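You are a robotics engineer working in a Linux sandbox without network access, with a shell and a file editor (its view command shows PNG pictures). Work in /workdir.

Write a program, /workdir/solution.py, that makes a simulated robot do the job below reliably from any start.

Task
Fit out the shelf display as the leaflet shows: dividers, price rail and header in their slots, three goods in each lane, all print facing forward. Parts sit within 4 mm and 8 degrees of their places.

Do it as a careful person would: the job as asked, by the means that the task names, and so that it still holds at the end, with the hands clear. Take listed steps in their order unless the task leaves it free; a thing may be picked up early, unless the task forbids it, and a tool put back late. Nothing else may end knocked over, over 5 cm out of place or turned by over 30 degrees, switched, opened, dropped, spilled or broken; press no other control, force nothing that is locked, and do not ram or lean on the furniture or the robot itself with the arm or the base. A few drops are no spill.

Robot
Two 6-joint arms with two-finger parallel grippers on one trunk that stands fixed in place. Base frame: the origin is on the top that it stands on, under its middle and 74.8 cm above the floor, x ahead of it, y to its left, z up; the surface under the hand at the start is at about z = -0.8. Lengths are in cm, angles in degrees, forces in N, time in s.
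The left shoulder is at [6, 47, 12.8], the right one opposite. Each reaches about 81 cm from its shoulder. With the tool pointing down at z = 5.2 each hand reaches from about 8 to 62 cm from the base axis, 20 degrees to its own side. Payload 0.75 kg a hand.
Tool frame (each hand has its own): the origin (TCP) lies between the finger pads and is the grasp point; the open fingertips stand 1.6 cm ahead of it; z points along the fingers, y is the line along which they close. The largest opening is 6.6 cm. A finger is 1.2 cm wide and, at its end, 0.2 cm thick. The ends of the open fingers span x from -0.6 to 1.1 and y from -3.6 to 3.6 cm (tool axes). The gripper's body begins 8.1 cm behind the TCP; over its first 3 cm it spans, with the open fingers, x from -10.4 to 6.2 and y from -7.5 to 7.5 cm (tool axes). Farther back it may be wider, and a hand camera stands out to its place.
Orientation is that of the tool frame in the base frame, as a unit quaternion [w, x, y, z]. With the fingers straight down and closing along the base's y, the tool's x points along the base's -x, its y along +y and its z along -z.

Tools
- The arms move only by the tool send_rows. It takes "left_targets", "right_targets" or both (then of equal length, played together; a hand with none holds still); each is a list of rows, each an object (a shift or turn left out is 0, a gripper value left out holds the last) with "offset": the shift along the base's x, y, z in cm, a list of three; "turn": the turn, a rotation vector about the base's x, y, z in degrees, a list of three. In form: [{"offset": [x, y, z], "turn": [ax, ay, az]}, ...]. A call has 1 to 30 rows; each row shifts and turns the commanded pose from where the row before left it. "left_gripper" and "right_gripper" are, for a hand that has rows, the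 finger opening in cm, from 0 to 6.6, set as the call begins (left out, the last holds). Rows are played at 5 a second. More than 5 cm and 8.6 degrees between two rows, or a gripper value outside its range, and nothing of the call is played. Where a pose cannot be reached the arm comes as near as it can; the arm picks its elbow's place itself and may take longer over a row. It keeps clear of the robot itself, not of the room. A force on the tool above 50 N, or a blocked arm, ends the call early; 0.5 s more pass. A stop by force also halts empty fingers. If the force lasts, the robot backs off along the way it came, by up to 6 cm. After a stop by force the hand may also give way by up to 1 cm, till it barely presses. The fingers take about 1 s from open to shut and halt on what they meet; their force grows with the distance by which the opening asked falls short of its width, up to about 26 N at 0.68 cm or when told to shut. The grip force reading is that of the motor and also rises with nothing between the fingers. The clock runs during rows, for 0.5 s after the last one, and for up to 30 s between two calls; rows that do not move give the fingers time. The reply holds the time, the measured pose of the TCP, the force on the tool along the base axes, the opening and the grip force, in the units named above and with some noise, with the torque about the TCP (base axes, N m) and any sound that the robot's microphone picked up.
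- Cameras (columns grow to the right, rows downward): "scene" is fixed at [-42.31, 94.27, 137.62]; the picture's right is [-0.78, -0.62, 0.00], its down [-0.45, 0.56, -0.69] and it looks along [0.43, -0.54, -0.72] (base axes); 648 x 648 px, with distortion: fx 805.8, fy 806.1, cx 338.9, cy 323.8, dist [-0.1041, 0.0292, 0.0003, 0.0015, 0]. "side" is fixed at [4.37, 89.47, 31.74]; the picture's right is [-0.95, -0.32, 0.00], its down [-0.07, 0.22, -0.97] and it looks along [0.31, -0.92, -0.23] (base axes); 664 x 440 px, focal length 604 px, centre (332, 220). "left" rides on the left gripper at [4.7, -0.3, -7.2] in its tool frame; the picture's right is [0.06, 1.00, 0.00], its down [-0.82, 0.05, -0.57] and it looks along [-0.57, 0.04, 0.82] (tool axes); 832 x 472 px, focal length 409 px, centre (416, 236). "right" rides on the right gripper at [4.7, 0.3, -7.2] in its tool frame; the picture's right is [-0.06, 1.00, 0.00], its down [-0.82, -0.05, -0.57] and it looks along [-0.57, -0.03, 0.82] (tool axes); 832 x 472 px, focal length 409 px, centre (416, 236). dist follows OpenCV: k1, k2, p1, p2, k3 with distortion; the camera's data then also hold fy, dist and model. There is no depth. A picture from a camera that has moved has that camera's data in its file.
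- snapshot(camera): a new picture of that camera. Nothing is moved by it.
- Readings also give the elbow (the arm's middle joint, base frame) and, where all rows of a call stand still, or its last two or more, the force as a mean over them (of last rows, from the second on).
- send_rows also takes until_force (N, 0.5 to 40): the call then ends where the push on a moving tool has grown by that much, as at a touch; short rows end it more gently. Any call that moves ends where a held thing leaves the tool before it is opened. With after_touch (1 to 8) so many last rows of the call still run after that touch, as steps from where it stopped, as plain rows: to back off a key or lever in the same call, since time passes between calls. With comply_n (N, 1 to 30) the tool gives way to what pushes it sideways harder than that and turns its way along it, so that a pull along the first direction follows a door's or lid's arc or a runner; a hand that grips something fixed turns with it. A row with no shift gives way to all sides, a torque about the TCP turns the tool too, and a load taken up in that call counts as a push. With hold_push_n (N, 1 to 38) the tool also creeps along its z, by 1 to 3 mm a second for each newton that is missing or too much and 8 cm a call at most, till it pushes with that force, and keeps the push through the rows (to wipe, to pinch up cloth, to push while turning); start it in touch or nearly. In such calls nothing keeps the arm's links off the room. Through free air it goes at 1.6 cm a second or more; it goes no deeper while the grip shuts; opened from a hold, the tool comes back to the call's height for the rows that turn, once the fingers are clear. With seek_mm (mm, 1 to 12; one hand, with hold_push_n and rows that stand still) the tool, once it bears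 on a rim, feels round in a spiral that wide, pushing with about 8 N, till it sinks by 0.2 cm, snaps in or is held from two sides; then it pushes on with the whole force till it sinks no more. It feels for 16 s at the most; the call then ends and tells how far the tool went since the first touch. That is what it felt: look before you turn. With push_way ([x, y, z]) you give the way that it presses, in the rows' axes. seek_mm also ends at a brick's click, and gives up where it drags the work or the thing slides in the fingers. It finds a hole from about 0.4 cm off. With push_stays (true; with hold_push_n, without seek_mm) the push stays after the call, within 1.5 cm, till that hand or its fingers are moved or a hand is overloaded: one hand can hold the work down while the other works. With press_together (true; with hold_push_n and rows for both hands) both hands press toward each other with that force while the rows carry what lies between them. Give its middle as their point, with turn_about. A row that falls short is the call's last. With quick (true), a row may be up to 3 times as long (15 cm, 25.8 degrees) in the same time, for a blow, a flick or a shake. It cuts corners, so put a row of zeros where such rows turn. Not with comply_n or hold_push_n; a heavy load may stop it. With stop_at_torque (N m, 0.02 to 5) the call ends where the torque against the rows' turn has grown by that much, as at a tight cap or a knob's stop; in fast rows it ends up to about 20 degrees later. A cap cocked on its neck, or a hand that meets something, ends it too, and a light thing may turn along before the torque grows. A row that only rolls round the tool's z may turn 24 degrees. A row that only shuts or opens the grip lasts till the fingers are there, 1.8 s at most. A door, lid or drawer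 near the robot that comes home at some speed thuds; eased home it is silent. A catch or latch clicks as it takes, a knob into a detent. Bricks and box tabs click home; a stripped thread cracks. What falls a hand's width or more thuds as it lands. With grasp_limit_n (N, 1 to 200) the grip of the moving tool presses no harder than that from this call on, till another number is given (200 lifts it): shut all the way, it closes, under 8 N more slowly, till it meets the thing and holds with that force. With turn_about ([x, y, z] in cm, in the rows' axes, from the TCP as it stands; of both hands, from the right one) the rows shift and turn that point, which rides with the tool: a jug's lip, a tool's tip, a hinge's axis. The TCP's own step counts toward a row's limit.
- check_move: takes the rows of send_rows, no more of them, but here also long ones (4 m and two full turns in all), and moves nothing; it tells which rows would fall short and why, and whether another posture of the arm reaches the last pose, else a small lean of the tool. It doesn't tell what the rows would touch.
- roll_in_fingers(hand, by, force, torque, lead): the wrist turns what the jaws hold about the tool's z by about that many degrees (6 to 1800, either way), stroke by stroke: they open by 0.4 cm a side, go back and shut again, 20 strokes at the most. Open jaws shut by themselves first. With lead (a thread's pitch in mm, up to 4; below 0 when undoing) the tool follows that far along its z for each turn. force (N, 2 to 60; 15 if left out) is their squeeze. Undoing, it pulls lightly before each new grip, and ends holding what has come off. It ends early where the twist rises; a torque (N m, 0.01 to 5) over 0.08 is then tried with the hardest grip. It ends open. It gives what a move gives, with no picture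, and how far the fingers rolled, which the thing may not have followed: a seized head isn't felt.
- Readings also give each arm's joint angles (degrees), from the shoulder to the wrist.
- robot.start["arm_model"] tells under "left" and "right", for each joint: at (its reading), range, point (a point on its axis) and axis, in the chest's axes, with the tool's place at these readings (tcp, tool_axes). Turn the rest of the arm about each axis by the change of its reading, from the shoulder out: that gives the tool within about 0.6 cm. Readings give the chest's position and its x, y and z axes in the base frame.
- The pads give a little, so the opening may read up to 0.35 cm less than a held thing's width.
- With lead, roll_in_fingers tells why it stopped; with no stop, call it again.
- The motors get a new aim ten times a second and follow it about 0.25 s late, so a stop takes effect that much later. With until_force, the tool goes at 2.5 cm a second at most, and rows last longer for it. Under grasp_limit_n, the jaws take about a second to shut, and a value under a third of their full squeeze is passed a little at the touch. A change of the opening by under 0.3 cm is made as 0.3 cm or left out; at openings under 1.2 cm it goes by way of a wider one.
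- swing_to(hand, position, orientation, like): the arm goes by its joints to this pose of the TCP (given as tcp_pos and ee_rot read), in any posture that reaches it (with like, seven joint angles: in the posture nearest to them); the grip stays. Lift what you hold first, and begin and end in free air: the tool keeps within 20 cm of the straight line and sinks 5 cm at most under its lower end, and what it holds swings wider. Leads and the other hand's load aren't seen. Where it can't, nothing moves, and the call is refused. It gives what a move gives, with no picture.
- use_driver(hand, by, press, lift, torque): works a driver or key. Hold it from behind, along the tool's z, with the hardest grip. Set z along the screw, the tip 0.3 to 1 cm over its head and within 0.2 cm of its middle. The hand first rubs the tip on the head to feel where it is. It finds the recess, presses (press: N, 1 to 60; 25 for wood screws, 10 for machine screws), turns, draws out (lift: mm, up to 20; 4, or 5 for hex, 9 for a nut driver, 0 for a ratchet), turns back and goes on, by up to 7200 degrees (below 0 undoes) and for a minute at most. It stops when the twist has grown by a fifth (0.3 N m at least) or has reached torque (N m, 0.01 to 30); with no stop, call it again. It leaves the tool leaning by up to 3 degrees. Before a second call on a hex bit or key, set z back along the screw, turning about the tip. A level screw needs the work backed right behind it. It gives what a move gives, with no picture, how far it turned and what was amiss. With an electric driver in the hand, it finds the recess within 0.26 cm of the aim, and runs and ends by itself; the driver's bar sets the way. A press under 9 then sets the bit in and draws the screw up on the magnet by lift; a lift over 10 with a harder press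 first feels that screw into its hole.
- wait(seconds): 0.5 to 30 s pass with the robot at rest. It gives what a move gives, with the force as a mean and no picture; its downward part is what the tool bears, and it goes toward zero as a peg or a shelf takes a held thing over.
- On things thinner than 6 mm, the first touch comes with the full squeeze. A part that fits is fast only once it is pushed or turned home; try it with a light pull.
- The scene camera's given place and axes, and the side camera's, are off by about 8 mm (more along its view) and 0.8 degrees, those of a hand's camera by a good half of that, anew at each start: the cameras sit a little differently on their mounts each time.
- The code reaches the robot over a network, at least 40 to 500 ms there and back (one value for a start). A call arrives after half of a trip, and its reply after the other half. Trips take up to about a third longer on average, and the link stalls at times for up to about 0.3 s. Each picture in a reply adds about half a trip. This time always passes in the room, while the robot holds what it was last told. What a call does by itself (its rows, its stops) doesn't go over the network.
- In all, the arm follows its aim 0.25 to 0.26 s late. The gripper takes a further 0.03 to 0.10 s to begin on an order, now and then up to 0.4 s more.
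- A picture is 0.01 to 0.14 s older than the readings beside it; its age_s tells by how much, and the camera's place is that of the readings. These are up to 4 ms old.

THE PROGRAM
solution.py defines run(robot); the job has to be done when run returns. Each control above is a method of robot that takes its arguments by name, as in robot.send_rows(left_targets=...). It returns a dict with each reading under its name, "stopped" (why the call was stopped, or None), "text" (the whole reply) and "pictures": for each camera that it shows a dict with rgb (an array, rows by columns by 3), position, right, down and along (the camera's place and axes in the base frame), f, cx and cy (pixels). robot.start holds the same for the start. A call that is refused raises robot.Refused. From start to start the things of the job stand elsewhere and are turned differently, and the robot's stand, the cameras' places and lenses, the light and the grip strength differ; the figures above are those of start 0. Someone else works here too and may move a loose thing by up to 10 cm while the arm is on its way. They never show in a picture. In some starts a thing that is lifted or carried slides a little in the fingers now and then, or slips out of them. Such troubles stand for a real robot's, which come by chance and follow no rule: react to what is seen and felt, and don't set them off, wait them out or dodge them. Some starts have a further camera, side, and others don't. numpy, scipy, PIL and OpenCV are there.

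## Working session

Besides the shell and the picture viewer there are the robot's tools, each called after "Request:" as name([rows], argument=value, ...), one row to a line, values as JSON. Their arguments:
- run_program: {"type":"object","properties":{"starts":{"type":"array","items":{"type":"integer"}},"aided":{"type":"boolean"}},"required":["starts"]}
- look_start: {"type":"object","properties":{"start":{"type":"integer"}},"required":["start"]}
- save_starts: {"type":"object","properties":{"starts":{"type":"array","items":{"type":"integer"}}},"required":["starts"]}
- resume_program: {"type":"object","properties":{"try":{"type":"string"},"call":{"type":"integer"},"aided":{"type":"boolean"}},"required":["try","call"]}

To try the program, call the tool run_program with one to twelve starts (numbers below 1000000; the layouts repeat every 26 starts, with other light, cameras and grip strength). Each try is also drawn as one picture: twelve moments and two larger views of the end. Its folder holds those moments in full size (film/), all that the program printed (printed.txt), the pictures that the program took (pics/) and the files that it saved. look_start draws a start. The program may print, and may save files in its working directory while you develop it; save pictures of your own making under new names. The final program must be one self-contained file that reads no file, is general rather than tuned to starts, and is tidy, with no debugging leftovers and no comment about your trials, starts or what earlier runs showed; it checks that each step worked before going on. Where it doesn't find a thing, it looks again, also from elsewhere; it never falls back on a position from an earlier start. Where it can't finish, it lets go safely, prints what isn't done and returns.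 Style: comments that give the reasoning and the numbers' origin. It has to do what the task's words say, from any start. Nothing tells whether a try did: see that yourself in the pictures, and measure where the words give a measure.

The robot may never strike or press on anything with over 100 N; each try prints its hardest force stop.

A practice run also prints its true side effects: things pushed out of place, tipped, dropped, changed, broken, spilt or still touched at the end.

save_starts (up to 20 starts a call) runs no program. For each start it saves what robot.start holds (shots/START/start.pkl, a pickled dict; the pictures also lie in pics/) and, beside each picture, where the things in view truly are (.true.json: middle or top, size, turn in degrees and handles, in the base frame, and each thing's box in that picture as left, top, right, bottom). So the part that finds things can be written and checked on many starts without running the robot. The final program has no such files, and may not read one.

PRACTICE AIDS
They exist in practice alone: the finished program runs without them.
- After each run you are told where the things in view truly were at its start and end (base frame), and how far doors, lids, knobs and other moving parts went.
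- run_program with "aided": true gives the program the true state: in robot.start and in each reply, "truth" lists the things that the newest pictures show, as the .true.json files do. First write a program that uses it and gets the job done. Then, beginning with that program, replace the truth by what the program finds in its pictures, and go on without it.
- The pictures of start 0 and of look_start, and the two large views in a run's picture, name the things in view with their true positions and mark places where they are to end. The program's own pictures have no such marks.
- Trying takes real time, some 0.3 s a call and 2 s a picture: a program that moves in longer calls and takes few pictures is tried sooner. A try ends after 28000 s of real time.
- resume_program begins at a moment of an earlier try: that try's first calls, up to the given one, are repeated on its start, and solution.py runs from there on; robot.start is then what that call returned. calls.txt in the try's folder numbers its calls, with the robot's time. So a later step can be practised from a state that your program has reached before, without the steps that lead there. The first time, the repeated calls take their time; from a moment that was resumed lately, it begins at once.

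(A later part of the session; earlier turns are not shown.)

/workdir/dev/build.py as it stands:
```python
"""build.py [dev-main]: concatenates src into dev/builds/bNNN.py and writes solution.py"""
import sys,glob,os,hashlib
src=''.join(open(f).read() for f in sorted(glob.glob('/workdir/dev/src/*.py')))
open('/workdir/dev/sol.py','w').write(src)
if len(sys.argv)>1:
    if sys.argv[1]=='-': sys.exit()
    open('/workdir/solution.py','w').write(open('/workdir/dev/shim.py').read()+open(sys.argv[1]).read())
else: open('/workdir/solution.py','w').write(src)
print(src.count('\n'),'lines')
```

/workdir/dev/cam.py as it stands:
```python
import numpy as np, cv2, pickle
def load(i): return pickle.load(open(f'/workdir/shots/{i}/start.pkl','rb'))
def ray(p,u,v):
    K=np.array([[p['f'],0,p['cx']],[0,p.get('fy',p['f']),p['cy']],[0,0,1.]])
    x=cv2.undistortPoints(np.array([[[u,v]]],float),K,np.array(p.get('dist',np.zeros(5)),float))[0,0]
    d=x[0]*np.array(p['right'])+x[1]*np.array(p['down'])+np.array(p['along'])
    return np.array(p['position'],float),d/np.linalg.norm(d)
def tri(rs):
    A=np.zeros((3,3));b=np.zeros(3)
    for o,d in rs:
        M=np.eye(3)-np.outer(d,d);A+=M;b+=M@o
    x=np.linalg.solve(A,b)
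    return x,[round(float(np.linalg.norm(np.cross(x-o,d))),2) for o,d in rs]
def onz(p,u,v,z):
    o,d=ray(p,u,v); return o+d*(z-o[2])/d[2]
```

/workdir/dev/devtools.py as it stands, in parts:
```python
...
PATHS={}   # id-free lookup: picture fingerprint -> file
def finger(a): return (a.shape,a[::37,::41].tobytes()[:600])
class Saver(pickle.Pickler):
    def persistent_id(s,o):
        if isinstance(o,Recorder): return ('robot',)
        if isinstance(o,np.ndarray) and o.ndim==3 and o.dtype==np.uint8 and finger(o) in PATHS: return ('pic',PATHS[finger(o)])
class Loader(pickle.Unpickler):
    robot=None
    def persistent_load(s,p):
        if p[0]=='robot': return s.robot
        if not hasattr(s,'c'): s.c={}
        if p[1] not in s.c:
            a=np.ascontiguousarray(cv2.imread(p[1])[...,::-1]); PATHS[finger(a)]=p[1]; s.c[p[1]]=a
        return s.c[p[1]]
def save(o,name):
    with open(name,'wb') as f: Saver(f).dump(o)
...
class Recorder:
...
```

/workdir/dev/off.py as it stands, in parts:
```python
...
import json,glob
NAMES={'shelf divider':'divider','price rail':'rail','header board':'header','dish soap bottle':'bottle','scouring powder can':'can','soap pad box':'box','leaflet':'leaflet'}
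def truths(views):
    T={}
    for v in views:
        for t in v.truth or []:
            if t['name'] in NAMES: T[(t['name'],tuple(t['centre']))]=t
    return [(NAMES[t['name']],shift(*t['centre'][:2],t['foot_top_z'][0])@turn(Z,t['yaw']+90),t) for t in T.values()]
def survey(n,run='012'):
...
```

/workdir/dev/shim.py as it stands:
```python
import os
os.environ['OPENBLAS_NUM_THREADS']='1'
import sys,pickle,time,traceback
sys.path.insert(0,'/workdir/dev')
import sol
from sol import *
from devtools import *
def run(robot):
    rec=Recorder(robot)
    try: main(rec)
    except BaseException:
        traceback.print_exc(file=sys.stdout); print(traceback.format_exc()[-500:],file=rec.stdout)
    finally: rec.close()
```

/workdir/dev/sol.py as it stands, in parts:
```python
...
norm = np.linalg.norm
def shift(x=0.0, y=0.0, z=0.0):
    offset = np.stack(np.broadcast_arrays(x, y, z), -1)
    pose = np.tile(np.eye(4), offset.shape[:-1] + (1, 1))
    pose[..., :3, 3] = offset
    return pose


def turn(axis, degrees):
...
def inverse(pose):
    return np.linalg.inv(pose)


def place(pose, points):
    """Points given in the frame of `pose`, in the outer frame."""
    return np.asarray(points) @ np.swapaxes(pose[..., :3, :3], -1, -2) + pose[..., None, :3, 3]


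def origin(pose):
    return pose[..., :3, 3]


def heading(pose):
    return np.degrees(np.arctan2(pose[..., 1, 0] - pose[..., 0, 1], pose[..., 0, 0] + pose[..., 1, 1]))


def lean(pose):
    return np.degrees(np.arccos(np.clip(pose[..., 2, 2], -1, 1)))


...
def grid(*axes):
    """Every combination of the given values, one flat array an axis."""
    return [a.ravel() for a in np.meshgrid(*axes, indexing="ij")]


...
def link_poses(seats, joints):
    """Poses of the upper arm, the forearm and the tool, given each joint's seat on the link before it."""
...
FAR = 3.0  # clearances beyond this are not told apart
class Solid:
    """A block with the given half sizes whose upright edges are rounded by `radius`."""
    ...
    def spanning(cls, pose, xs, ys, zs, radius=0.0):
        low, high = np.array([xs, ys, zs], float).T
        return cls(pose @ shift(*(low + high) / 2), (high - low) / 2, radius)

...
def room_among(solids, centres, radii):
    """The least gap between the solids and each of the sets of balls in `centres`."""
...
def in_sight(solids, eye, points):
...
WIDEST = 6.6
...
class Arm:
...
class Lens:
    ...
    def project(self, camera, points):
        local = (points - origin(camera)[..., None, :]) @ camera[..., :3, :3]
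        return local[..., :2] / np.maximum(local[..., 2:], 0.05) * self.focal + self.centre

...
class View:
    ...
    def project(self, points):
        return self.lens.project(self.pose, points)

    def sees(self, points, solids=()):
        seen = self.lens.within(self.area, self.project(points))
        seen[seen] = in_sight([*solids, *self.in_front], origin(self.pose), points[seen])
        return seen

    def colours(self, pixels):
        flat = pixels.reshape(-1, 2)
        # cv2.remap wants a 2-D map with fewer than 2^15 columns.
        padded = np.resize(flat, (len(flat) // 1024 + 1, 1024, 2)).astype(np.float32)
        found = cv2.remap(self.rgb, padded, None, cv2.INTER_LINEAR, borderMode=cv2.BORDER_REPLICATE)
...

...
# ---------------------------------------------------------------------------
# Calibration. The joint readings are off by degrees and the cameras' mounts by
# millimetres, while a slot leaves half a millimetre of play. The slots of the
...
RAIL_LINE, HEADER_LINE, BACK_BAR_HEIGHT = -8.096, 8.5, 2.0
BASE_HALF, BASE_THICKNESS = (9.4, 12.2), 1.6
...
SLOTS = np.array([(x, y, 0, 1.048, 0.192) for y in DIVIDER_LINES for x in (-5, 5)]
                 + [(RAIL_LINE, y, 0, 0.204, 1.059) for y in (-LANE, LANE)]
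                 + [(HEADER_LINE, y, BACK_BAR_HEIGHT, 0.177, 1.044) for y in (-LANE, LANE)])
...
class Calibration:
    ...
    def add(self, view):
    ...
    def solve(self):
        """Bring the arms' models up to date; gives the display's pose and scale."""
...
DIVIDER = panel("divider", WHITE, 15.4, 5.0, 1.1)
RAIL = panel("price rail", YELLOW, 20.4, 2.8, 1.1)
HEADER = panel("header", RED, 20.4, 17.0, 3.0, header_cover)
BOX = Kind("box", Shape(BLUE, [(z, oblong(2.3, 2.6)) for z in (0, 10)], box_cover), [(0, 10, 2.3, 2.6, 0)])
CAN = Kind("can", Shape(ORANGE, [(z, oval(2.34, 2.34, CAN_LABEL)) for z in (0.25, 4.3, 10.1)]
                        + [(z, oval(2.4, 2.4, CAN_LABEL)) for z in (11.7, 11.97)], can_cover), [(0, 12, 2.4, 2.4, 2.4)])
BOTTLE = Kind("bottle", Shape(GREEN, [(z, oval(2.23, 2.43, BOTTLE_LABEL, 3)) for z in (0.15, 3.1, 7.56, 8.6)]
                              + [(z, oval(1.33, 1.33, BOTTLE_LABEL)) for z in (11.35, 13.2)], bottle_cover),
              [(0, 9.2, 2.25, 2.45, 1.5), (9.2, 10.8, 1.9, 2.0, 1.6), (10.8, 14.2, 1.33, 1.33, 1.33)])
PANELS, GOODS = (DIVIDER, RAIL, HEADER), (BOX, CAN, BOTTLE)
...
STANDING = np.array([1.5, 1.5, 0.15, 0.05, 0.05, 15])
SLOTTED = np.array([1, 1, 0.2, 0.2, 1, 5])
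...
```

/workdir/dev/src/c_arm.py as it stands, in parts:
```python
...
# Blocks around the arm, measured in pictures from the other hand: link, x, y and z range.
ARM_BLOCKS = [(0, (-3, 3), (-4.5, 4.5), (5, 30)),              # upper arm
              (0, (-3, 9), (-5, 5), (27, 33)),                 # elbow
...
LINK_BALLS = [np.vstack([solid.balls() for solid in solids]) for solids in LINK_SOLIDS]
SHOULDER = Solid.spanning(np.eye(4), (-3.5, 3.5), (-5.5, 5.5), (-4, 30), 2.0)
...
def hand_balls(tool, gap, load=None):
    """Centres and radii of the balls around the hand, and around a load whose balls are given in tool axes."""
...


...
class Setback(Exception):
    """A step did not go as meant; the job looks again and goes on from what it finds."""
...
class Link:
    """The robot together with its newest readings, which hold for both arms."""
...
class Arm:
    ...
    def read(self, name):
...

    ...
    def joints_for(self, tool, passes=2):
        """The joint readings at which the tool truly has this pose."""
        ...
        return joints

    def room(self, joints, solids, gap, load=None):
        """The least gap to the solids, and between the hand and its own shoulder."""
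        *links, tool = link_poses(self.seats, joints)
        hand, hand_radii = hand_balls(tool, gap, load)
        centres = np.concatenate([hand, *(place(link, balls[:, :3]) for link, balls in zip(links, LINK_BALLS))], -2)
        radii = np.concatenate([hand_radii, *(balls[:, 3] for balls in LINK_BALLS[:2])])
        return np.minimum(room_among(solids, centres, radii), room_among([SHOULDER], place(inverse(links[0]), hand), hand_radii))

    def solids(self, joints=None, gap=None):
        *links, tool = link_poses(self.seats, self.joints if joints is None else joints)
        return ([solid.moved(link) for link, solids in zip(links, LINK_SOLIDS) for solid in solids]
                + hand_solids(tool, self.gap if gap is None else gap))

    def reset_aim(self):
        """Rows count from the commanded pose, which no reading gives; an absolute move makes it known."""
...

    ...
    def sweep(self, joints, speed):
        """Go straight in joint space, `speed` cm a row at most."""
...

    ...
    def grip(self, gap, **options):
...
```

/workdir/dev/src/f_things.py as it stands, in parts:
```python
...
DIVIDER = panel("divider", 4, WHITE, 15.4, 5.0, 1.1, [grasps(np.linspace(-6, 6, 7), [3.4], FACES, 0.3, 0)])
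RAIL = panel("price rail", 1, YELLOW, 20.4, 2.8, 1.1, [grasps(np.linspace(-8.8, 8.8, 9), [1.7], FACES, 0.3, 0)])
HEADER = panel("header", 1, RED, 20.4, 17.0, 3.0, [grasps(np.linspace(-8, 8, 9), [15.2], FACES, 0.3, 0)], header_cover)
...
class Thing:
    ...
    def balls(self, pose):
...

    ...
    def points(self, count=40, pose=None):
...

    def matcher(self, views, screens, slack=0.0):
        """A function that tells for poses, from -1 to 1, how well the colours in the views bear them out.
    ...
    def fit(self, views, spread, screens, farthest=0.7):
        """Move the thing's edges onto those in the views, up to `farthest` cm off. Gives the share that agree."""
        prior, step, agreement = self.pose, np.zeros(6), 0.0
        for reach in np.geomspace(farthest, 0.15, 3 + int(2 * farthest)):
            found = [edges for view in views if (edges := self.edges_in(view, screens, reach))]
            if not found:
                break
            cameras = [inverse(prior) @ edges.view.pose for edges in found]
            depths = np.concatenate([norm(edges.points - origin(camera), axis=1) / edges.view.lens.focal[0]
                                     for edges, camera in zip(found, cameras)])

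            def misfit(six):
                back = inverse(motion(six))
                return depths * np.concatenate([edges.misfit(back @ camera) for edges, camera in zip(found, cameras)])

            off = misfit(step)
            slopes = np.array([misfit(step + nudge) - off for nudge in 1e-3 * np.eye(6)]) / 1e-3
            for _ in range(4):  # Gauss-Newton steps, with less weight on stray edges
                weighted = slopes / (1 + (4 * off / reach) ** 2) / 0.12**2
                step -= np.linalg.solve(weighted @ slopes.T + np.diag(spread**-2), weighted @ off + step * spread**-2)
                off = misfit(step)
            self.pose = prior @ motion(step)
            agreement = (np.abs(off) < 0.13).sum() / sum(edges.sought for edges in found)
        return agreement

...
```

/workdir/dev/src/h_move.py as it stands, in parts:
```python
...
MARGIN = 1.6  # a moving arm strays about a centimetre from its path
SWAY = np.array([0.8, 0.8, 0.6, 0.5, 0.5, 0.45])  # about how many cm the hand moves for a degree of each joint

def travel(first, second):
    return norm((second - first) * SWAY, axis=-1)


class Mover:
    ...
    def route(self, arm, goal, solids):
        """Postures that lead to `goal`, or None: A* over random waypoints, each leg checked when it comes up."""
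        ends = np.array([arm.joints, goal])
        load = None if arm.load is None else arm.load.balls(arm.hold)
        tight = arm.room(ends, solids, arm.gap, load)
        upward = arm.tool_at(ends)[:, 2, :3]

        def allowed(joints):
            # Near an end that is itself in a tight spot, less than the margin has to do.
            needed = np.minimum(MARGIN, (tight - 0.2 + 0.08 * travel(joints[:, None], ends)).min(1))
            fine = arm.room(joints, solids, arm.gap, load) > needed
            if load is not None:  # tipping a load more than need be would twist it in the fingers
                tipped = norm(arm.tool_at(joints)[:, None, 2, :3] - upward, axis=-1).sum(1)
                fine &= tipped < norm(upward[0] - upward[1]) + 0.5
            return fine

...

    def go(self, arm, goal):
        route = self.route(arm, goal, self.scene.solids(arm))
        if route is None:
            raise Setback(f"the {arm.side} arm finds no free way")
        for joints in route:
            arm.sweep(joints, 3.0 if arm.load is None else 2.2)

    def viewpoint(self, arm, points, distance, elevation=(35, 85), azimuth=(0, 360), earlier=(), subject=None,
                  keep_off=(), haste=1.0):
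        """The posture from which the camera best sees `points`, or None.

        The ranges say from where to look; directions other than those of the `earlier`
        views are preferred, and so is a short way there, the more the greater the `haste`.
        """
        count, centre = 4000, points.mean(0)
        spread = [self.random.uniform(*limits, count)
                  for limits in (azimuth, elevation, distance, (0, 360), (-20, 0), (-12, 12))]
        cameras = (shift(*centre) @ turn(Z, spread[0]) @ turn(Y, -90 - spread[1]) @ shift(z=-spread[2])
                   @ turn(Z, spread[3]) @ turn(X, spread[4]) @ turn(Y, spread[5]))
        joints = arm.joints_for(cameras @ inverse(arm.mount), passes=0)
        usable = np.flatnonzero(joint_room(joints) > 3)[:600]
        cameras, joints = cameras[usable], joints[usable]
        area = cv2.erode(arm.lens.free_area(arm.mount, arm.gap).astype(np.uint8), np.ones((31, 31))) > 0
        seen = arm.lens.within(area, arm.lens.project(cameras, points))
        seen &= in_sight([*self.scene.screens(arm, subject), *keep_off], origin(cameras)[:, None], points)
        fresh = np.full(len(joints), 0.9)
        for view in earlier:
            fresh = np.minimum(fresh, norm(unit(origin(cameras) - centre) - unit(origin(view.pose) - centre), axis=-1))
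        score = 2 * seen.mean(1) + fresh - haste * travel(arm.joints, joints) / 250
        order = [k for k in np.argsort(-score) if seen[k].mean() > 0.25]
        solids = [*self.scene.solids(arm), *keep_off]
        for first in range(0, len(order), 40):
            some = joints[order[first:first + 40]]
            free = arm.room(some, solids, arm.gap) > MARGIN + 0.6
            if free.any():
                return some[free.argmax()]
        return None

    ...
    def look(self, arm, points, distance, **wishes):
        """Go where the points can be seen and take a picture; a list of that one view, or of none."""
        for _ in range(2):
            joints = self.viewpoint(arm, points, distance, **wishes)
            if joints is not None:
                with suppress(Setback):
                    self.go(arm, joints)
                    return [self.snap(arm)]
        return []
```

```bash
cd /workdir/dev; cat > src/g_scene.py <<'E'


# ---------------------------------------------------------------------------
# What is known of the room. The bench's frame is the display's, let down onto the table.
# ---------------------------------------------------------------------------

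# Where to search, as x and y ranges on the bench: goods stand to the right and in front, racks to the left.
GOODS_ZONE, RACK_ZONE = ((-37, 34), (-56, 17)), ((-14, 20), (17, 43))
LEAFLET_LEAN = 28.0


class Scene:
    def __init__(self, arms):
        self.arms, self.things = arms, []
        self.display, self.scale = shift(34, -3, 1.2), 1.0  # only where to look first: between the arms
        base = np.eye(4)
        self.robot = [Solid.spanning(base, (-5.5, 5.5), (-5.5, 5.5), (0, 12), 5.0),
                      Solid.spanning(base, (-30, 3), (-6, 6), (12, 90), 2.0)]
        for arm in arms:
            foot = shift(*arm.shoulder[:2])
            self.robot += [Solid.spanning(foot, (-20, 7.5), (-7.5, 7.5), (0, 8.5), 7.0),
                           Solid.spanning(foot, (-21, 10.5), (-10.5, 10.5), (-1, 1.2))]
        # Until the display is found, the arms stay above and inside of anything the bench may hold.
        self.bounds = [Solid.spanning(base, (27, 70), (-40, 45), (-5, 21.5)),
                       Solid.spanning(base, (-10, 70), (-38, 38), (-5, 15.5)),
                       Solid.spanning(base, (51, 90), (-45, 30), (-5, 29)),
                       Solid.spanning(base, (62, 90), (-90, 90), (-5, 90)),
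                       Solid.spanning(base, (-40, 20), (-70, -55), (31, 90))]
        self.unexplored, self.fittings, self.goods_layer = [], [], []

    @property
    def bench(self):
        return self.display @ shift(z=-BASE_THICKNESS * self.scale)

    def set_display(self, display, scale):
        self.display, self.scale = display, scale
        bench, (deep, wide) = self.bench, np.multiply(BASE_HALF, scale)
        self.bounds = [Solid.spanning(bench, (-40, 40), (-60, 60), (-5, 0)),       # table
                       Solid.spanning(bench, (36, 60), (-90, 90), (0, 90)),        # back wall
                       Solid.spanning(bench, (-60, 60), (-90, -59), (0, 90)),      # right wall
                       Solid.spanning(bench, (-90, -16), (-70, -56), (30, 90))]    # the sign on it
        self.goods_layer = [Solid.spanning(bench, *GOODS_ZONE, (0, BOTTLE.height * scale))]
        self.unexplored = [*self.goods_layer,
                           Solid.spanning(bench, (-16, 16), (15, 42), (0, 8)),
                           Solid.spanning(bench, (9, 15), (16, 42), (0, 21 * scale)),
                           Solid.spanning(bench @ shift(11.5) @ turn(Y, LEAFLET_LEAN), (0, 12), (-31, 28), (0, 33))]
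        # A hair lower than they are, so that they don't hide the foot of what stands on them.
        self.fittings = [Solid.spanning(display, (-deep, deep), (-wide, wide), (-2, -0.1)),
                         Solid.spanning(display, *np.multiply([(7.8, 9.4), (-9, 9), (0, BACK_BAR_HEIGHT - 0.1)], scale))]

    def other(self, arm):
        return self.arms[1 - self.arms.index(arm)]

    def holder(self, thing):
        return next((arm for arm in self.arms if arm.load is thing), None)

    def screens(self, *left_out):
        """What can be in the way of a look, the arms apart."""
        return self.robot + self.fittings + [solid for thing in self.things if thing not in left_out for solid in thing.solids()]

    def obstacles(self, *left_out):
        return self.bounds + self.unexplored + self.screens(*left_out)

    def around(self, arm):
        """All that the arm has to keep clear of."""
        return self.obstacles(arm.load) + self.other(arm).solids()
E
python - <<'E'
p='src/h_move.py'; s=open(p).read()
a=s.index("    def go(self"); b=s.index("    def viewpoint")
s=s[:a]+'''    def go(self, arm, goal):
        """Take the arm to a posture, over the goods if it can: one of them may have been moved unseen."""
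        scene, other = self.scene, self.scene.other(arm)
        load = None if arm.load is None else arm.load.balls(arm.hold)
        above = arm.room(np.array([arm.joints, goal]), scene.goods_layer, arm.gap, load).min() > 0.8
        route = self.route(arm, goal, scene.around(arm) + scene.goods_layer * int(above))
        if route is None and other.load is None and travel(goal, PARKED[arm.side]) > 0:
            self.park(other)
        route = route or self.route(arm, goal, scene.around(arm))
        if route is None:
            raise Setback(f"the {arm.side} arm finds no free way")
        for joints in route:
            arm.sweep(joints, 3.0 if arm.load is None else 2.2)

    def park(self, arm):
        if travel(arm.joints, PARKED[arm.side]) > 3:
            self.go(arm, PARKED[arm.side])

    def make_room(self, arm, tools):
        """Send the other arm away if it is near where this one is going to work."""
        other = self.scene.other(arm)
        load = None if arm.load is None else arm.load.balls(arm.hold)
        if other.load is None and arm.room(arm.joints_for(tools), other.solids(), WIDEST, load).min() < FAR:
            self.park(other)

'''+s[b:]
s=s.replace('''

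def travel(''','''PARKED = {"left": np.array([-10, 5, 65, 0, 100, 0.0]), "right": np.array([10, 5, 65, 0, 100, 0.0])}  # high, to the side


def travel(''',1)
s=s.replace("in_sight([*self.scene.screens(arm, subject), *keep_off],","in_sight([*self.scene.screens(subject), *self.scene.other(arm).solids(), *keep_off],\n                        ")
s=s.replace("solids = [*self.scene.solids(arm), *keep_off]","solids = [*self.scene.around(arm), *self.scene.goods_layer, *keep_off]")
s=s.replace('''        for _ in range(2):
            joints = self.viewpoint(''','''        if arm.gap < WIDEST - 0.4:
            arm.grip(WIDEST)
        for _ in range(2):
            joints = self.viewpoint(''')
open(p,'w').write(s)
E
cat > src/i_find.py <<'E'


# ---------------------------------------------------------------------------
# Finding the display, the leaflet and the parts.
# ---------------------------------------------------------------------------

FAIR_FIT = 0.33  # parts fit their pictures by 0.4 to 0.9, look-alikes by less than 0.3
CLEAR_LEAD = 0.025  # about half of what print in plain view adds to the fit
SPINS = np.arange(0, 360, 30)


def warmth_step(views, screens, points, inward):
    """How much warmer in hue the pictures are just inside rows of points than just outside."""
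    total, count = 0, 3
    for view in views:
        inner, outer = (view.colours(view.project(points + side * inward)) + 1 for side in (1, -1))
        step = inner @ [1, 0, -1] / inner.sum(-1) - outer @ [1, 0, -1] / outer.sum(-1)
        seen = view.sees(points, screens)
        total, count = total + (seen * np.clip(step, -0.04, 0.04)).sum(-1), count + seen.sum(-1)
    return total / count


def sight_leaflet(views, bench, screens):
    """The leaflet as a block, or None. It is a leaning card of cream paper on a bluish table."""
    x, spin = grid(np.arange(10, 22, 0.25), np.arange(-8, 8.1))
    feet = bench @ shift(x) @ turn(Z, spin) @ turn(Y, LEAFLET_LEAN)
    steps = warmth_step(views, screens, place(feet, np.outer(np.arange(-12, 13), [0, 1, 0])), 0.3 * bench[:3, X])
    foot, clearest, ends = feet[steps.argmax()], [steps.max()], []
    for side in (-1, 1):
        y = side * np.arange(11, 34, 0.2)
        steps = warmth_step(views, screens, place(foot @ shift(y=y), np.outer(np.arange(1, 20), [0, 0, 1])),
                            -0.3 * side * foot[:3, Y])
        clearest.append(steps.max())
        ends.append(y[steps.argmax()])
    # The sheet has the proportions of A4. Its left end, away from all work, needn't be clear.
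    width = np.clip(ends[1] - ends[0], 38, 46) if clearest[2] > 0.015 else 46
    return Solid.spanning(foot, (-0.2, 16), (ends[0] - 0.2, ends[0] + width), (0, 0.72 * width)) if min(clearest[:2]) > 0.015 else None


class Finder:
    def __init__(self, scene, mover):
        self.scene, self.mover = scene, mover

    def calibrate(self):
        """Look at the base from six sides with each hand. Gives the views."""
        scene, calibration = self.scene, Calibration(self.scene.arms)
        for wanted, arm in itertools.product((2, 6), scene.arms):
            for _ in range(10):
                if len(calibration.slots[arm]) < wanted:
                    slots = place(scene.display, SLOTS[:, :3] * scene.scale)
                    for view in self.mover.look(arm, slots, (24, 45), elevation=(48, 88),
                                                earlier=calibration.views[arm], haste=wanted < 3):
                        calibration.add(view)
            if len(calibration.slots[arm]) < wanted - 1:
                raise Setback(f"the {arm.side} camera does not find the display's base")
            scene.set_display(*calibration.solve())
            self.mover.park(arm)
        return list(itertools.chain(*calibration.views.values()))

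    def survey(self):
        scene, (left, right) = self.scene, self.scene.arms
        views = self.calibrate()
        views = self.search((HEADER, RAIL, DIVIDER), RACK_ZONE, views, 3)
        for thing in scene.things:
            length = thing.kind.blocks[0, 3] * thing.scale - 0.6
            scene.fittings.append(Solid.spanning(thing.pose, (-2.2, 2.2), (-length, length), (-4, -0.15)))  # its rack
        views = self.search((BOX, BOTTLE, CAN), GOODS_ZONE, views, 2)
        corner = place(scene.bench, np.stack(grid([14, 20], [-30, -22, -14, 0], [0, 10]), -1))
        for arm in (right, right, left, right, left):
            views += self.mover.look(arm, corner, (28, 45), azimuth=(120, 260), earlier=views[-3:])
            if leaflet := sight_leaflet(views, scene.bench, scene.screens()):
                scene.fittings.append(leaflet)
                scene.unexplored = []
                return
        raise Setback("the leaflet is not found")

    def missing(self, kind):
        return kind.count - sum(thing.kind is kind for thing in self.scene.things)

    def idle_arms(self, point):
        """The arms that hold nothing, the nearer one to the point first."""
        return sorted((arm for arm in self.scene.arms if arm.load is None), key=lambda arm: norm(arm.shoulder - point))

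    def look(self, points, distance, **wishes):
        for arm in self.idle_arms(points.mean(0)):
            if views := self.mover.look(arm, points, distance, **wishes):
                return views
        return []

    def search(self, kinds, zone, views, times):
        """Look over the zone, each spot so many times and then more often, till no part of these kinds is missing."""
        scene, views = self.scene, list(views)
        spots = place(scene.bench, np.stack(grid(*(np.arange(low + 2, high, 4) for low, high in zone), [5]), -1))
        spots = spots[room_among(scene.screens() + scene.unexplored[-1:], spots[:, None], 0) > 0]
        near = norm(spots[:, None] - spots, axis=-1) < 14
        tried = np.zeros(len(spots))
        for wanted in range(times, times + 4):
            for _ in range(10):
                need = np.maximum(wanted - tried - sum(view.sees(spots, scene.screens()) * 1 for view in views), 0)
                if (near @ need).max() < 6:
                    break
                patch = near[(near @ need).argmax()]
                tried += 0.3 * patch  # so that spots which nothing can see are given up
                views += self.look(spots[patch & (need > 0)], (26, 42), elevation=(45, 75), earlier=views[-3:])
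            for kind in kinds:
                self.discover(kind, zone, views)
            if not any(map(self.missing, kinds)):
                return views
        raise Setback("not found: " + ", ".join(f"{self.missing(kind)} x {kind.name}" for kind in kinds if self.missing(kind)))

    def discover(self, kind, zone, views):
        """Add to the scene the missing parts of this kind that the views show in the zone."""
        scene = self.scene
        if not self.missing(kind):
            return
        if kind in GOODS:
            poses = scene.bench @ shift(*grid(*(np.arange(*span, 1.5) for span in zone)))
        else:  # the racks hold the panels as high, and about the same way round, as the display does
            steps = (1.5, 0.4) if kind is DIVIDER else (0.4, 1.5)
            x, y, spin = grid(*(np.arange(*span, step) for span, step in zip(zone, steps)), np.arange(-6, 7, 3))
            poses = (scene.display @ shift(x, y, BACK_BAR_HEIGHT * scene.scale * (kind is HEADER))
                     @ turn(Z, spin + 90 * (kind is DIVIDER)))
        views = [view for view in views if view.sees(origin(poses[::7])).any()]
        scores = Thing(kind, poses[0], scene.scale).matcher(views, scene.screens(), 0.4)(poses, 40)
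        found = []
        while len(found) < self.missing(kind) + 2 and scores.max() > 0.2:
            thing = Thing(kind, poses[scores.argmax()], scene.scale)
            solids = thing.solids()
            found.append((self.locate(thing, views)[0], thing))
            scores[room_among(solids + thing.solids(), origin(poses)[:, None], 0) < 2] = 0
        for merit, thing in sorted(found, key=lambda pair: -pair[0]):
            others = [solid for other in scene.things for solid in other.solids()]
            if merit > FAIR_FIT and self.missing(kind) and room_among(others, thing.points(), 0) > 0.1:
                scene.things.append(thing)

    def locate(self, thing, views):
        if thing.kind in GOODS:
            return thing.locate(views, STANDING, self.scene.screens(thing), SPINS)
        return thing.locate(views, SLOTTED, self.scene.screens(thing))

    def inspect(self, thing):
        """Measure a standing part afresh, from two sides or more until its front is certain."""
        views, known, merit = [], thing.pose, 0
        for attempt in range(5):
            front = heading(thing.pose) + 180
            azimuth = (front - 60, front + 60) if thing.kind in GOODS and attempt % 2 == 0 else (0, 360)
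            fresh = self.look(thing.points(), (18, 34), elevation=(35, 65), azimuth=azimuth, earlier=views, subject=thing)
            views += fresh
            if fresh and len(views) > 1:
                thing.pose = known
                merit, lead = self.locate(thing, views)
                if merit < FAIR_FIT - 0.15 or merit > FAIR_FIT and lead > CLEAR_LEAD:
                    break
        if merit < FAIR_FIT:
            thing.pose = known
            self.lose(thing)

    def lose(self, thing):
        """Search for a part that is not where it was, first nearby."""
        self.scene.things.remove(thing)
        x, y, _ = origin(inverse(self.scene.bench) @ thing.pose)
        try:
            self.search([thing.kind], ((x - 13, x + 13), (y - 13, y + 13)), [], 2)
        except Setback:
            self.search([thing.kind], GOODS_ZONE if thing.kind in GOODS else RACK_ZONE, [], 2)
        raise Setback(f"a {thing.kind.name} was not where it had been")
E
cat > m_survey.py <<'E'
def main(robot):
    link=Link(robot); arms=[Arm(link,'left'),Arm(link,'right')]
    for a in arms: a.reset_aim()
    scene=Scene(arms); mover=Mover(scene); finder=Finder(scene,mover)
    trace(sol)
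    finder.survey()
    for a in arms: mover.park(a)
    save((scene,mover,finder),'survey.pkl'); print('CK',robot.n)
    compare(scene,robot)
E
cat >> devtools.py <<'E'
NAMES={'shelf divider':'divider','price rail':'price rail','header board':'header','dish soap bottle':'bottle','scouring powder can':'can','soap pad box':'box'}
def show(o):
    import sol
    if isinstance(o,sol.Arm): return o.side
    if isinstance(o,sol.Kind): return o.name
    if isinstance(o,sol.Thing): return f'{o.kind.name}{show(o.pose)}'
    if isinstance(o,sol.View): return os.path.basename(PATHS.get(finger(o.rgb),'view'))[:-4]
    if isinstance(o,sol.Solid): return f'solid{show(o.pose)}{o.half}'
    if isinstance(o,np.ndarray):
        if o.shape==(4,4): return '<%.2f %.2f %.2f h%.1f l%.1f>'%(*sol.origin(o),sol.heading(o),sol.lean(o))
        return str(o.round(2)) if o.size<=6 else f'#{o.shape}'
    if isinstance(o,(list,tuple)): return '['+','.join(show(x) for x in o)+']' if len(o)<7 else f'[{len(o)}]'
    if isinstance(o,float): return '%.3f'%o
    return str(o)[:40]
DEPTH=[0]
def trace(sol,skip=('Mover.waypoints','Mover.route','Mover.viewpoint','Mover.go','Mover.make_room','Finder.missing','Finder.idle_arms','Finder.look','Finder.locate','Planner.costs','Planner.stations','Planner.rise')):
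    def wrap(name,f):
        if hasattr(f,'traced'): return f
        def g(*a,**k):
            R=Recorder.me; t=time.process_time(); n=R.n; d=DEPTH[0]; DEPTH[0]+=1
            head=' '.join(show(x) for x in a if not type(x).__name__ in('Mover','Finder','Planner','Worker','Job','Calibration'))
            try: r=f(*a,**k); out=show(r)+(' '+show(a[0].pose) if name=='Thing.locate' else ''); return r
            except BaseException as e: out='!! '+repr(e); raise
            finally:
                DEPTH[0]-=1
                if not(name=='Mover.snap' and d and sys._getframe(1).f_code.co_name=='look') and not(name=='Mover.park' and n==R.n): print(f'{n:4d}-{R.n:<4d}'+' '*d,name.split('.')[-1],head,'->',out,'(%.1fs)'%(time.process_time()-t) if time.process_time()-t>.5 else '')
        g.traced=True; return g
    for c in ('Mover','Finder','Planner','Worker','Job'):
        C=getattr(sol,c,None)
        for k,f in list(vars(C).items()) if C else []:
            if callable(f) and not k.startswith('_') and f'{c}.{k}' not in skip and not isinstance(f,staticmethod): setattr(C,k,wrap(f'{c}.{k}',f))
    sol.Thing.locate=wrap('Thing.locate',sol.Thing.locate); sol.Calibration.solve=wrap('Calibration.solve',sol.Calibration.solve); sol.sight_leaflet=wrap('sight_leaflet',sol.sight_leaflet)
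def compare(scene,robot):
    import sol
    T={}
    for n,name,a,r in robot.log:
        for t in r.get('truth') or []: T[(t['name'],tuple(np.round(t['centre'])))]=t
    for u in scene.things:
        C=[t for t in T.values() if NAMES.get(t['name'])==u.kind.name]
        if C:
            t=min(C,key=lambda t:np.linalg.norm(np.subtract(t['centre'][:2],sol.origin(u.pose)[:2])))
            print('CMP',u.kind.name,sol.origin(u.pose)[:2]-t['centre'][:2],round(sol.wrap(sol.heading(u.pose)-t['yaw']-90,180 if u.kind.name=='divider' else 360),1))
    for t in T.values():
        if t['name']=='leaflet':
            w,d,h=t['size']; P=sol.shift(*t['centre'][:2],t['foot_top_z'][0])@sol.turn(2,t['yaw']+90); L=scene.fittings[-1]
            print('CMP leaflet',(sol.place(L.pose,np.array([[-1,-1,-1],[-1,1,-1]])*L.half)-sol.place(P,[[-d/2,-w/2,0],[-d/2,w/2,0]])).ravel())
E
python - <<'E'
p='/workdir/dev/devtools.py'; s=open(p).read()
s=s.replace("""        if isinstance(o,Recorder): return ('robot',)
""","""        if isinstance(o,Recorder): return ('robot',)
        if type(o).__name__=='Kind': return ('kind',o.name)
""").replace("""        if p[0]=='robot': return s.robot
""","""        if p[0]=='robot': return s.robot
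        if p[0]=='kind':
            import sol; return [k for k in sol.PANELS+sol.GOODS if k.name==p[1]][0]
""")
open(p,'w').write(s)
E
python build.py m_survey.py; python -c "import sol"
```

```text
1441 lines
```

Request:
run_program(starts=[0,3], aided=true)

```text
start 0: the program ran to its end; ended at 216 s after 69 calls; force stops 0; side effects: none; picture: runs/014_start0/film.png
truly, at the start (base frame, cm): shelf divider middle [27.4, 35.6, 2.8], turned 2.0 degrees; shelf divider middle [27.6, 31.5, 2.8], turned 2.0 degrees; shelf divider middle [27.8, 27.5, 2.8], turned 2.0 degrees; shelf divider middle [27.9, 23.4, 2.8], turned 2.0 degrees; price rail middle [40.2, 30.0, 1.7], turned -88.0 degrees; header board middle [45.1, 30.2, 10.0], turned -88.0 degrees; dish soap bottle middle [27.2, -20.2, 6.4], turned -115.0 degrees; dish soap bottle middle [32.2, -32.2, 6.4], turned 24.0 degrees; dish soap bottle middle [43.3, -13.8, 6.4], turned 9.0 degrees; scouring powder can middle [43.0, -21.8, 5.3], turned -60.0 degrees; scouring powder can middle [43.3, -29.5, 5.3], turned -99.0 degrees; scouring powder can middle [22.7, -10.4, 5.3], turned -38.0 degrees; soap pad box middle [17.2, -26.7, 4.3], turned 131.0 degrees; soap pad box middle [16.7, 4.7, 4.3], turned -42.0 degrees; soap pad box middle [55.8, -31.1, 4.3], turned 20.0 degrees; leaflet middle [59.5, 1.6, 12.2], turned -90.0 degrees
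truly, at the end (base frame, cm): shelf divider middle [27.4, 35.6, 2.8], turned 2.0 degrees; shelf divider middle [27.6, 31.5, 2.8], turned 2.0 degrees; shelf divider middle [27.8, 27.5, 2.8], turned 2.0 degrees; shelf divider middle [27.9, 23.4, 2.8], turned 2.0 degrees; price rail middle [40.2, 30.0, 1.7], turned -88.0 degrees; header board middle [45.1, 30.2, 10.0], turned -88.0 degrees; dish soap bottle middle [27.2, -20.2, 6.4], turned -115.0 degrees; dish soap bottle middle [32.2, -32.2, 6.4], turned 24.0 degrees; dish soap bottle middle [43.3, -13.8, 6.4], turned 9.0 degrees; scouring powder can middle [43.0, -21.8, 5.3], turned -60.0 degrees; scouring powder can middle [43.3, -29.5, 5.3], turned -99.0 degrees; scouring powder can middle [22.7, -10.4, 5.3], turned -38.0 degrees; soap pad box middle [17.2, -26.7, 4.3], turned 131.0 degrees; soap pad box middle [16.7, 4.7, 4.3], turned -42.0 degrees; soap pad box middle [55.8, -31.1, 4.3], turned 20.0 degrees

start 3: the program ran to its end; ended at 28 s after 12 calls; force stops 0; side effects: none; picture: runs/014_start3/film.png
truly, at the start (base frame, cm): shelf divider middle [25.9, 37.6, 3.5], turned 5.0 degrees; shelf divider middle [26.2, 33.5, 3.5], turned 5.0 degrees; shelf divider middle [26.6, 29.4, 3.5], turned 5.0 degrees; shelf divider middle [26.9, 25.2, 3.5], turned 5.0 degrees; price rail middle [38.9, 32.5, 2.3], turned -85.0 degrees; header board middle [43.8, 32.9, 10.8], turned -85.0 degrees; dish soap bottle middle [30.1, -39.7, 7.2], turned 22.0 degrees; dish soap bottle middle [18.6, -32.7, 7.2], turned 168.0 degrees; dish soap bottle middle [25.1, -23.5, 7.2], turned -139.0 degrees; scouring powder can middle [12.8, -2.8, 6.0], turned 63.0 degrees; scouring powder can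 middle [35.0, -18.1, 6.0], turned 138.0 degrees; scouring powder can middle [44.6, -17.6, 6.0], turned 58.0 degrees; soap pad box middle [43.4, -39.8, 5.0], turned -13.0 degrees; soap pad box middle [20.1, -14.4, 5.0], turned 56.0 degrees; soap pad box middle [52.7, -33.8, 5.0], turned -7.0 degrees; leaflet middle [59.5, 2.1, 12.9], turned -85.0 degrees
truly, at the end (base frame, cm): shelf divider middle [25.9, 37.6, 3.5], turned 5.0 degrees; shelf divider middle [26.2, 33.5, 3.5], turned 5.0 degrees; shelf divider middle [26.6, 29.4, 3.5], turned 5.0 degrees; shelf divider middle [26.9, 25.2, 3.5], turned 5.0 degrees; price rail middle [38.9, 32.5, 2.3], turned -85.0 degrees; header board middle [43.8, 32.9, 10.8], turned -85.0 degrees; dish soap bottle middle [30.1, -39.7, 7.2], turned 22.0 degrees; dish soap bottle middle [18.6, -32.7, 7.2], turned 168.0 degrees; dish soap bottle middle [25.1, -23.5, 7.2], turned -139.0 degrees; scouring powder can middle [12.8, -2.8, 6.0], turned 63.0 degrees; scouring powder can middle [35.0, -18.1, 6.0], turned 138.0 degrees; scouring powder can middle [44.6, -17.6, 6.0], turned 58.0 degrees; soap pad box middle [43.4, -39.8, 5.0], turned -13.0 degrees; soap pad box middle [20.1, -14.4, 5.0], turned 56.0 degrees; soap pad box middle [52.7, -33.8, 5.0], turned -7.0 degrees; leaflet middle [59.5, 2.1, 12.9], turned -85.0 degrees
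n calibrate
    self.mover.park(arm)
    ~~~~~~~~~~~~~~~^^^^^
  File "/workdir/dev/devtools.py", line 72, in g
    try: r=f(*a,**k); out=show(r)+(' '+show(a[0].pose) if name=='Thing.locate' else ''); return r
           ~^^^^^^^^
  File "/workdir/dev/sol.py", line 1220, in park
    self.go(arm, PARKED[arm.side])
    ~~~~~~~^^^^^^^^^^^^^^^^^^^^^^^
  File "/workdir/dev/sol.py", line 1214, in go
    raise Setback(f"the {arm.side} arm finds no free way")
sol.Setback: the right arm finds no free way
```

```bash
cd /workdir; cut -c1-170 runs/014_start0/out.txt | grep -v " locate "; head -20 runs/014_start3/out.txt | cut -c1-170; tail -3 runs/014_start3/calls.txt | cut -c1-200
```

```text
   2-4      look left #(12, 3) [24,45] -> [004_left] 
   4-6      look left #(12, 3) [24,45] -> [006_left] 
   6-6      solve  -> [<36.02 3.11 0.78 h8.1 l0.0>,1.012] 
   6-7      park left -> None 
   7-9      look right #(12, 3) [24,45] -> [009_right] 
   9-11     look right #(12, 3) [24,45] -> [011_right] 
  11-11     solve  -> [<32.30 0.85 1.48 h3.2 l0.0>,1.015] (1.0s)
  11-13     park right -> None 
  13-15     look left #(12, 3) [24,45] -> [015_left] 
  15-18     look left #(12, 3) [24,45] -> [018_left] 
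  18-21     look left #(12, 3) [24,45] -> [021_left] 
  21-23     look left #(12, 3) [24,45] -> [023_left] 
  23-23     solve  -> [<33.70 1.02 1.10 h2.1 l0.0>,1.015] (0.9s)
  23-25     park left -> None 
  25-28     look right #(12, 3) [24,45] -> [028_right] 
  28-31     look right #(12, 3) [24,45] -> [031_right] 
  31-33     look right #(12, 3) [24,45] -> [033_right] 
  33-35     look right #(12, 3) [24,45] -> [035_right] 
  35-35     solve  -> [<34.10 1.20 0.89 h2.7 l0.0>,1.016] (0.9s)
  35-36     park right -> None 
   2-36    calibrate  -> [12] (4.3s)
  36-38     look left #(21, 3) [26,42] -> [038_left] 
  38-40     look left #(18, 3) [26,42] -> [040_left] 
  40-40     discover header [[-14,20],[17,43]] [14] -> None (0.6s)
  40-40     discover price rail [[-14,20],[17,43]] [14] -> None 
  40-40     discover divider [[-14,20],[17,43]] [14] -> None (0.7s)
  36-40    search [header,price rail,divider] [[-14,20],[17,43]] [12] 3 -> [14] (1.9s)
  40-42     look right #(34, 3) [26,42] -> [042_right] 
  42-44     look right #(26, 3) [26,42] -> [044_right] 
  44-46     look right #(22, 3) [26,42] -> [046_right] 
  46-48     look right #(27, 3) [26,42] -> [048_right] 
  48-50     look right #(9, 3) [26,42] -> [050_right] 
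  50-50     discover box [[-37,34],[-56,17]] [19] -> None (2.1s)
  50-50     discover bottle [[-37,34],[-56,17]] [19] -> None (2.6s)
  50-50     discover can [[-37,34],[-56,17]] [19] -> None (2.0s)
  50-54     look right #(27, 3) [26,42] -> [054_right] 
  54-57     look right #(9, 3) [26,42] -> [057_right] 
  57-59     look left #(9, 3) [26,42] -> [059_left] 
  59-61     look right #(6, 3) [26,42] -> [061_right] 
  61-61     look right #(4, 3) [26,42] -> [] 
  61-61     look left #(4, 3) [26,42] -> [] 
  61-61     look right #(4, 3) [26,42] -> [] 
  61-61     look left #(4, 3) [26,42] -> [] 
  61-61     look right #(4, 3) [26,42] -> [] 
  61-61     look left #(4, 3) [26,42] -> [] 
  61-61     look right #(4, 3) [26,42] -> [] 
  61-61     look left #(4, 3) [26,42] -> [] 
  61-63     look right #(6, 3) [26,42] -> [063_right] 
  63-65     look right #(5, 3) [26,42] -> [065_right] 
  65-65     discover box [[-37,34],[-56,17]] [25] -> None 
  65-65     discover bottle [[-37,34],[-56,17]] [25] -> None 
  65-65     discover can [[-37,34],[-56,17]] [25] -> None (2.0s)
  40-65    search [box,bottle,can] [[-37,34],[-56,17]] [14] 2 -> [25] (9.9s)
  65-67    look right #(16, 3) [28,45] -> [067_right] 
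  67-67    sight_leaflet [26] <34.10 1.20 -0.74 h2.7 l0.0> [35] -> solid<63.80 2.10 8.72 h-0.3 l28.0>[ 8.1 20.8 14.9] 
   2-67   survey  -> None (16.4s)
  67-68   park left -> None 
  68-69   park right -> None 
CK 69
CMP header [-0.48  0.45] 0.7
CMP price rail [-0.39  0.43] 1.0
CMP divider [-0.54  0.35] 0.6
CMP divider [-0.57  0.38] 0.7
CMP divider [-0.57  0.43] 0.6
CMP divider [-0.45  0.48] 0.8
CMP box [-0.22  0.29] 0.8
CMP box [-0.36  0.36] -0.1
CMP box [-0.11  0.54] 1.4
CMP bottle [-0.12  0.34] 1.9
CMP bottle [-0.3   0.43] 0.7
CMP bottle [-0.29  0.46] 0.5
CMP can [-0.31  0.39] 0.2
CMP can [-0.21  0.46] 0.2
CMP can [-0.17  0.44] 1.4
CMP leaflet [-0.49  0.36  0.16 -0.31  0.76  0.16]
calls 69 t 216.2 real 117 cpu 17
   2-4      look left #(12, 3) [24,45] -> [004_left] 
   4-6      look left #(12, 3) [24,45] -> [006_left] 
   6-6      solve  -> [<35.37 4.97 1.54 h6.9 l0.0>,1.025] 
   6-7      park left -> None 
   7-10     look right #(12, 3) [24,45] -> [010_right] 
  10-12     look right #(12, 3) [24,45] -> [012_right] 
  12-12     solve  -> [<33.27 4.16 1.85 h5.1 l0.0>,1.019] 
   2-12    calibrate  -> !! Setback('the right arm finds no free way') (1.6s)
   2-12   survey  -> !! Setback('the right arm finds no free way') (1.6s)
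Traceback (most recent call last):
  File "solution.py", line 10, in run
    try: main(rec)
         ~~~~^^^^^
  File "solution.py", line 19, in main
    finder.survey()
    ~~~~~~~~~~~~~^^
  File "/workdir/dev/devtools.py", line 72, in g
    try: r=f(*a,**k); out=show(r)+(' '+show(a[0].pose) if name=='Thing.locate' else ''); return r
           ~^^^^^^^^
  File "/workdir/dev/sol.py", line 1337, in survey
10 23.2 s snapshot
11 27.9 s send_rows
12 28.1 s snapshot
```

```bash
cd /workdir/dev; cat > t12.py <<'E'
from off import *
log=pickle.load(open('../runs/014_start3/log.pkl','rb'))
class R: start=pickle.load(open('../shots/3/start.pkl','rb'))
link=Link(R); arms=[Arm(link,'left'),Arm(link,'right')]; link.reading=log[10][3]
scene=Scene(arms); scene.set_display(shift(33.27,4.16,1.85)@turn(Z,5.1),1.02); a=arms[1]
print(a.joints)
for J in np.linspace(a.joints,PARKED['right'],7):
    print(J,np.array([a.room(J,[s],6.6) for s in scene.around(a)[:14]]))
E
python t12.py; cat room.py | head -40
```

```text
[ 66.55  18.41  58.22   0.63  68.49 155.23]
[ 66.55  18.41  58.22   0.63  68.49 155.23] [3.   3.   3.   3.   1.99 3.   3.   3.   3.   3.   3.   3.   3.   3.  ]
[ 57.12  16.18  59.35   0.53  73.74 129.36] [3.   3.   3.   3.   2.08 3.   3.   3.   3.   3.   3.   3.   3.   3.  ]
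[ 47.7   13.94  60.48   0.42  79.   103.49] [3.   3.   3.   3.   2.16 3.   3.   3.   3.   3.   3.   3.   3.   3.  ]
[38.27 11.71 61.61  0.32 84.25 77.61] [3.   3.   3.   3.   2.23 3.   3.   3.   3.   3.   3.   3.   3.   3.  ]
[28.85  9.47 62.74  0.21 89.5  51.74] [3.   3.   3.   3.   2.29 3.   3.   3.   3.   3.   3.   3.   3.   3.  ]
[19.42  7.24 63.87  0.11 94.75 25.87] [3.   3.   3.   2.76 2.33 3.   3.   3.   3.   3.   3.   3.   3.   3.  ]
[ 10.   5.  65.   0. 100.   0.] [3.   3.   3.   2.   2.37 3.   3.   3.   3.   3.   3.   3.   3.   3.  ]
from cam import *
from kin import *
from vw import *
import json,glob
def truth(i):
    T={}
    for f in glob.glob(f'/workdir/shots/{i}/pics/*.true.json'):
        for t in json.load(open(f))['things']: T[(t['name'],tuple(t['centre']))]=t
    return list(T.values())
def frame(i):
    T=truth(i); r=[t for t in T if t['name']=='price rail'][0]; D=sorted([t['centre'] for t in T if t['name']=='shelf divider'],key=lambda c:c[1])
    yaw=(np.degrees(np.arctan2(D[0][0]-D[-1][0],D[-1][1]-D[0][1]))+r['yaw']+90)/2
    C=np.array(r['centre'])-rz(yaw)@[7.3,29,0]; C[2]=r['foot_top_z'][0]-.5
    return C,yaw
def pj(p,P):
    c=(np.array(P,float)-p['position'])@np.array([p['right'],p['down'],p['along']]).T
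    K=np.array([[p['f'],0,p['cx']],[0,p.get('fy',p['f']),p['cy']],[0,0,1.]])
    return cv2.projectPoints(c,np.zeros(3),np.zeros(3),K,np.array(p.get('dist',np.zeros(5)),float))[0][:,0]
if __name__=='__main__':
    ims=[];ids=[i for i in range(26) if i not in(12,)]
    for i in ids[:24]:
        C,yaw=frame(i); p=load(i)['pictures']['scene']; im=p['rgb'].copy()
        # view of the plane y=-58 of the work frame
        X,Z=np.meshgrid(np.arange(50,-60,-1/3),np.arange(75,-5,-1/3))
        P=np.stack([X,X*0-58,Z],-1).reshape(-1,3)@rz(yaw).T+C
        uv=pj(p,P).reshape(*X.shape,2).astype('f')
        o=cv2.remap(im,uv[...,0],uv[...,1],cv2.INTER_LINEAR)
        for z in(0,35): o[(75-z)*3,::2]=(255,0,0)
        for x in(-20,40): o[::2,(50-x)*3]=(255,0,0)
        ims.append(o)
    grid(ims,'a',6,labels=ids)
```

```bash
cd /workdir/dev; python - <<'E'
p='src/c_arm.py'; s=open(p).read()
a=s.index("    def room(self"); b=s.index("    def solids(self")
s=s[:a]+'''    def rooms(self, joints, solids, gap, load=None):
        """The least gaps that upper arm, forearm and hand keep from the solids, the hand also from its shoulder."""
        *links, tool = link_poses(self.seats, joints)
        upper, fore = (room_among(solids, place(link, balls[:, :3]), balls[:, 3]) for link, balls in zip(links, LINK_BALLS))
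        centres, radii = hand_balls(tool, gap, load)
        hand = np.minimum(room_among(solids, centres, radii), room_among([SHOULDER], place(inverse(links[0]), centres), radii))
        # The upper arm strays far less from its path than the hand does, so it is let off a centimetre.
        return np.stack([upper + 1, fore, hand], -1)

    def room(self, joints, solids, gap, load=None):
        return self.rooms(joints, solids, gap, load).min(-1)

'''+s[b:]
s=s.replace("(-4.5, 4.5), (5, 30)), ","(-4.5, 4.5), (8, 30)), ")
open(p,'w').write(s)
p='src/h_move.py'; s=open(p).read()
s=s.replace("tight = arm.room(ends,","tight = arm.rooms(ends,")
s=s.replace('''            needed = np.minimum(MARGIN, (tight - 0.2 + 0.08 * travel(joints[:, None], ends)).min(1))
            fine = arm.room(joints, solids, arm.gap, load) > needed
''','''            gone = np.sqrt(np.cumsum(((joints[:, None] - ends) * SWAY)**2, -1))[..., [1, 2, 5]]
            needed = np.minimum(MARGIN, (tight - 0.2 + gone * [0.01, 0.04, 0.07]).min(1))
            fine = (arm.rooms(joints, solids, arm.gap, load) > needed).all(-1)
''')
open(p,'w').write(s)
p='src/i_find.py'; s=open(p).read()
s=s.replace('''            scene.set_display(*calibration.solve())
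            self.mover.park(arm)
''','''            self.mover.park(arm)
            scene.display, scene.scale = calibration.solve()
            if all(calibration.slots.values()):  # one arm alone leaves the display some centimetres off
                scene.furnish()
''')
open(p,'w').write(s)
p='src/g_scene.py'; s=open(p).read()
s=s.replace('''    def set_display(self, display, scale):
        self.display, self.scale = display, scale
        bench, (deep, wide) = self.bench, np.multiply(BASE_HALF, scale)
''','''    def furnish(self):
        """Lay out the room around the display; the base is screwed to the middle of the table."""
        display, bench, scale = self.display, self.bench, self.scale
        deep, wide = np.multiply(BASE_HALF, scale)
''')
open(p,'w').write(s)
E
grep " locate can" ../runs/014_start0/out.txt | sed 's/\[1.5.*->/->/' | cut -c1-150
```

```text
  50-50      locate can<23.14 -10.34 -0.74 h2.7 l0.0> [18] [ 1.5   1.5   0.15  0.05  0.05 15.  ] [32] #(12,) -> [0.684,0.019] <22.39 -10.01 -0.70 h52.
  50-50      locate can<43.19 -21.39 -0.74 h2.7 l0.0> [18] [ 1.5   1.5   0.15  0.05  0.05 15.  ] [32] #(12,) -> [0.544,0.053] <42.79 -21.34 -0.69 h30.
  50-50      locate can<41.98 -27.45 -0.74 h2.7 l0.0> [18] [ 1.5   1.5   0.15  0.05  0.05 15.  ] [32] #(12,) -> [0.241,0.011] <43.11 -29.00 -0.67 h-30
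  65-65      locate can<43.55 -28.88 -0.74 h2.7 l0.0> [24] [ 1.5   1.5   0.15  0.05  0.05 15.  ] [34] #(12,) -> [0.515,0.058] <43.13 -29.06 -0.69 h-7.
  65-65      locate can<23.14 -10.34 -0.74 h2.7 l0.0> [24] [ 1.5   1.5   0.15  0.05  0.05 15.  ] [34] #(12,) -> [0.514,0.015] <22.42 -9.99 -0.68 h88.5
  65-65      locate can<43.19 -21.39 -0.74 h2.7 l0.0> [24] [ 1.5   1.5   0.15  0.05  0.05 15.  ] [34] #(12,) -> [0.483,0.011] <42.84 -21.31 -0.65 h32.
```

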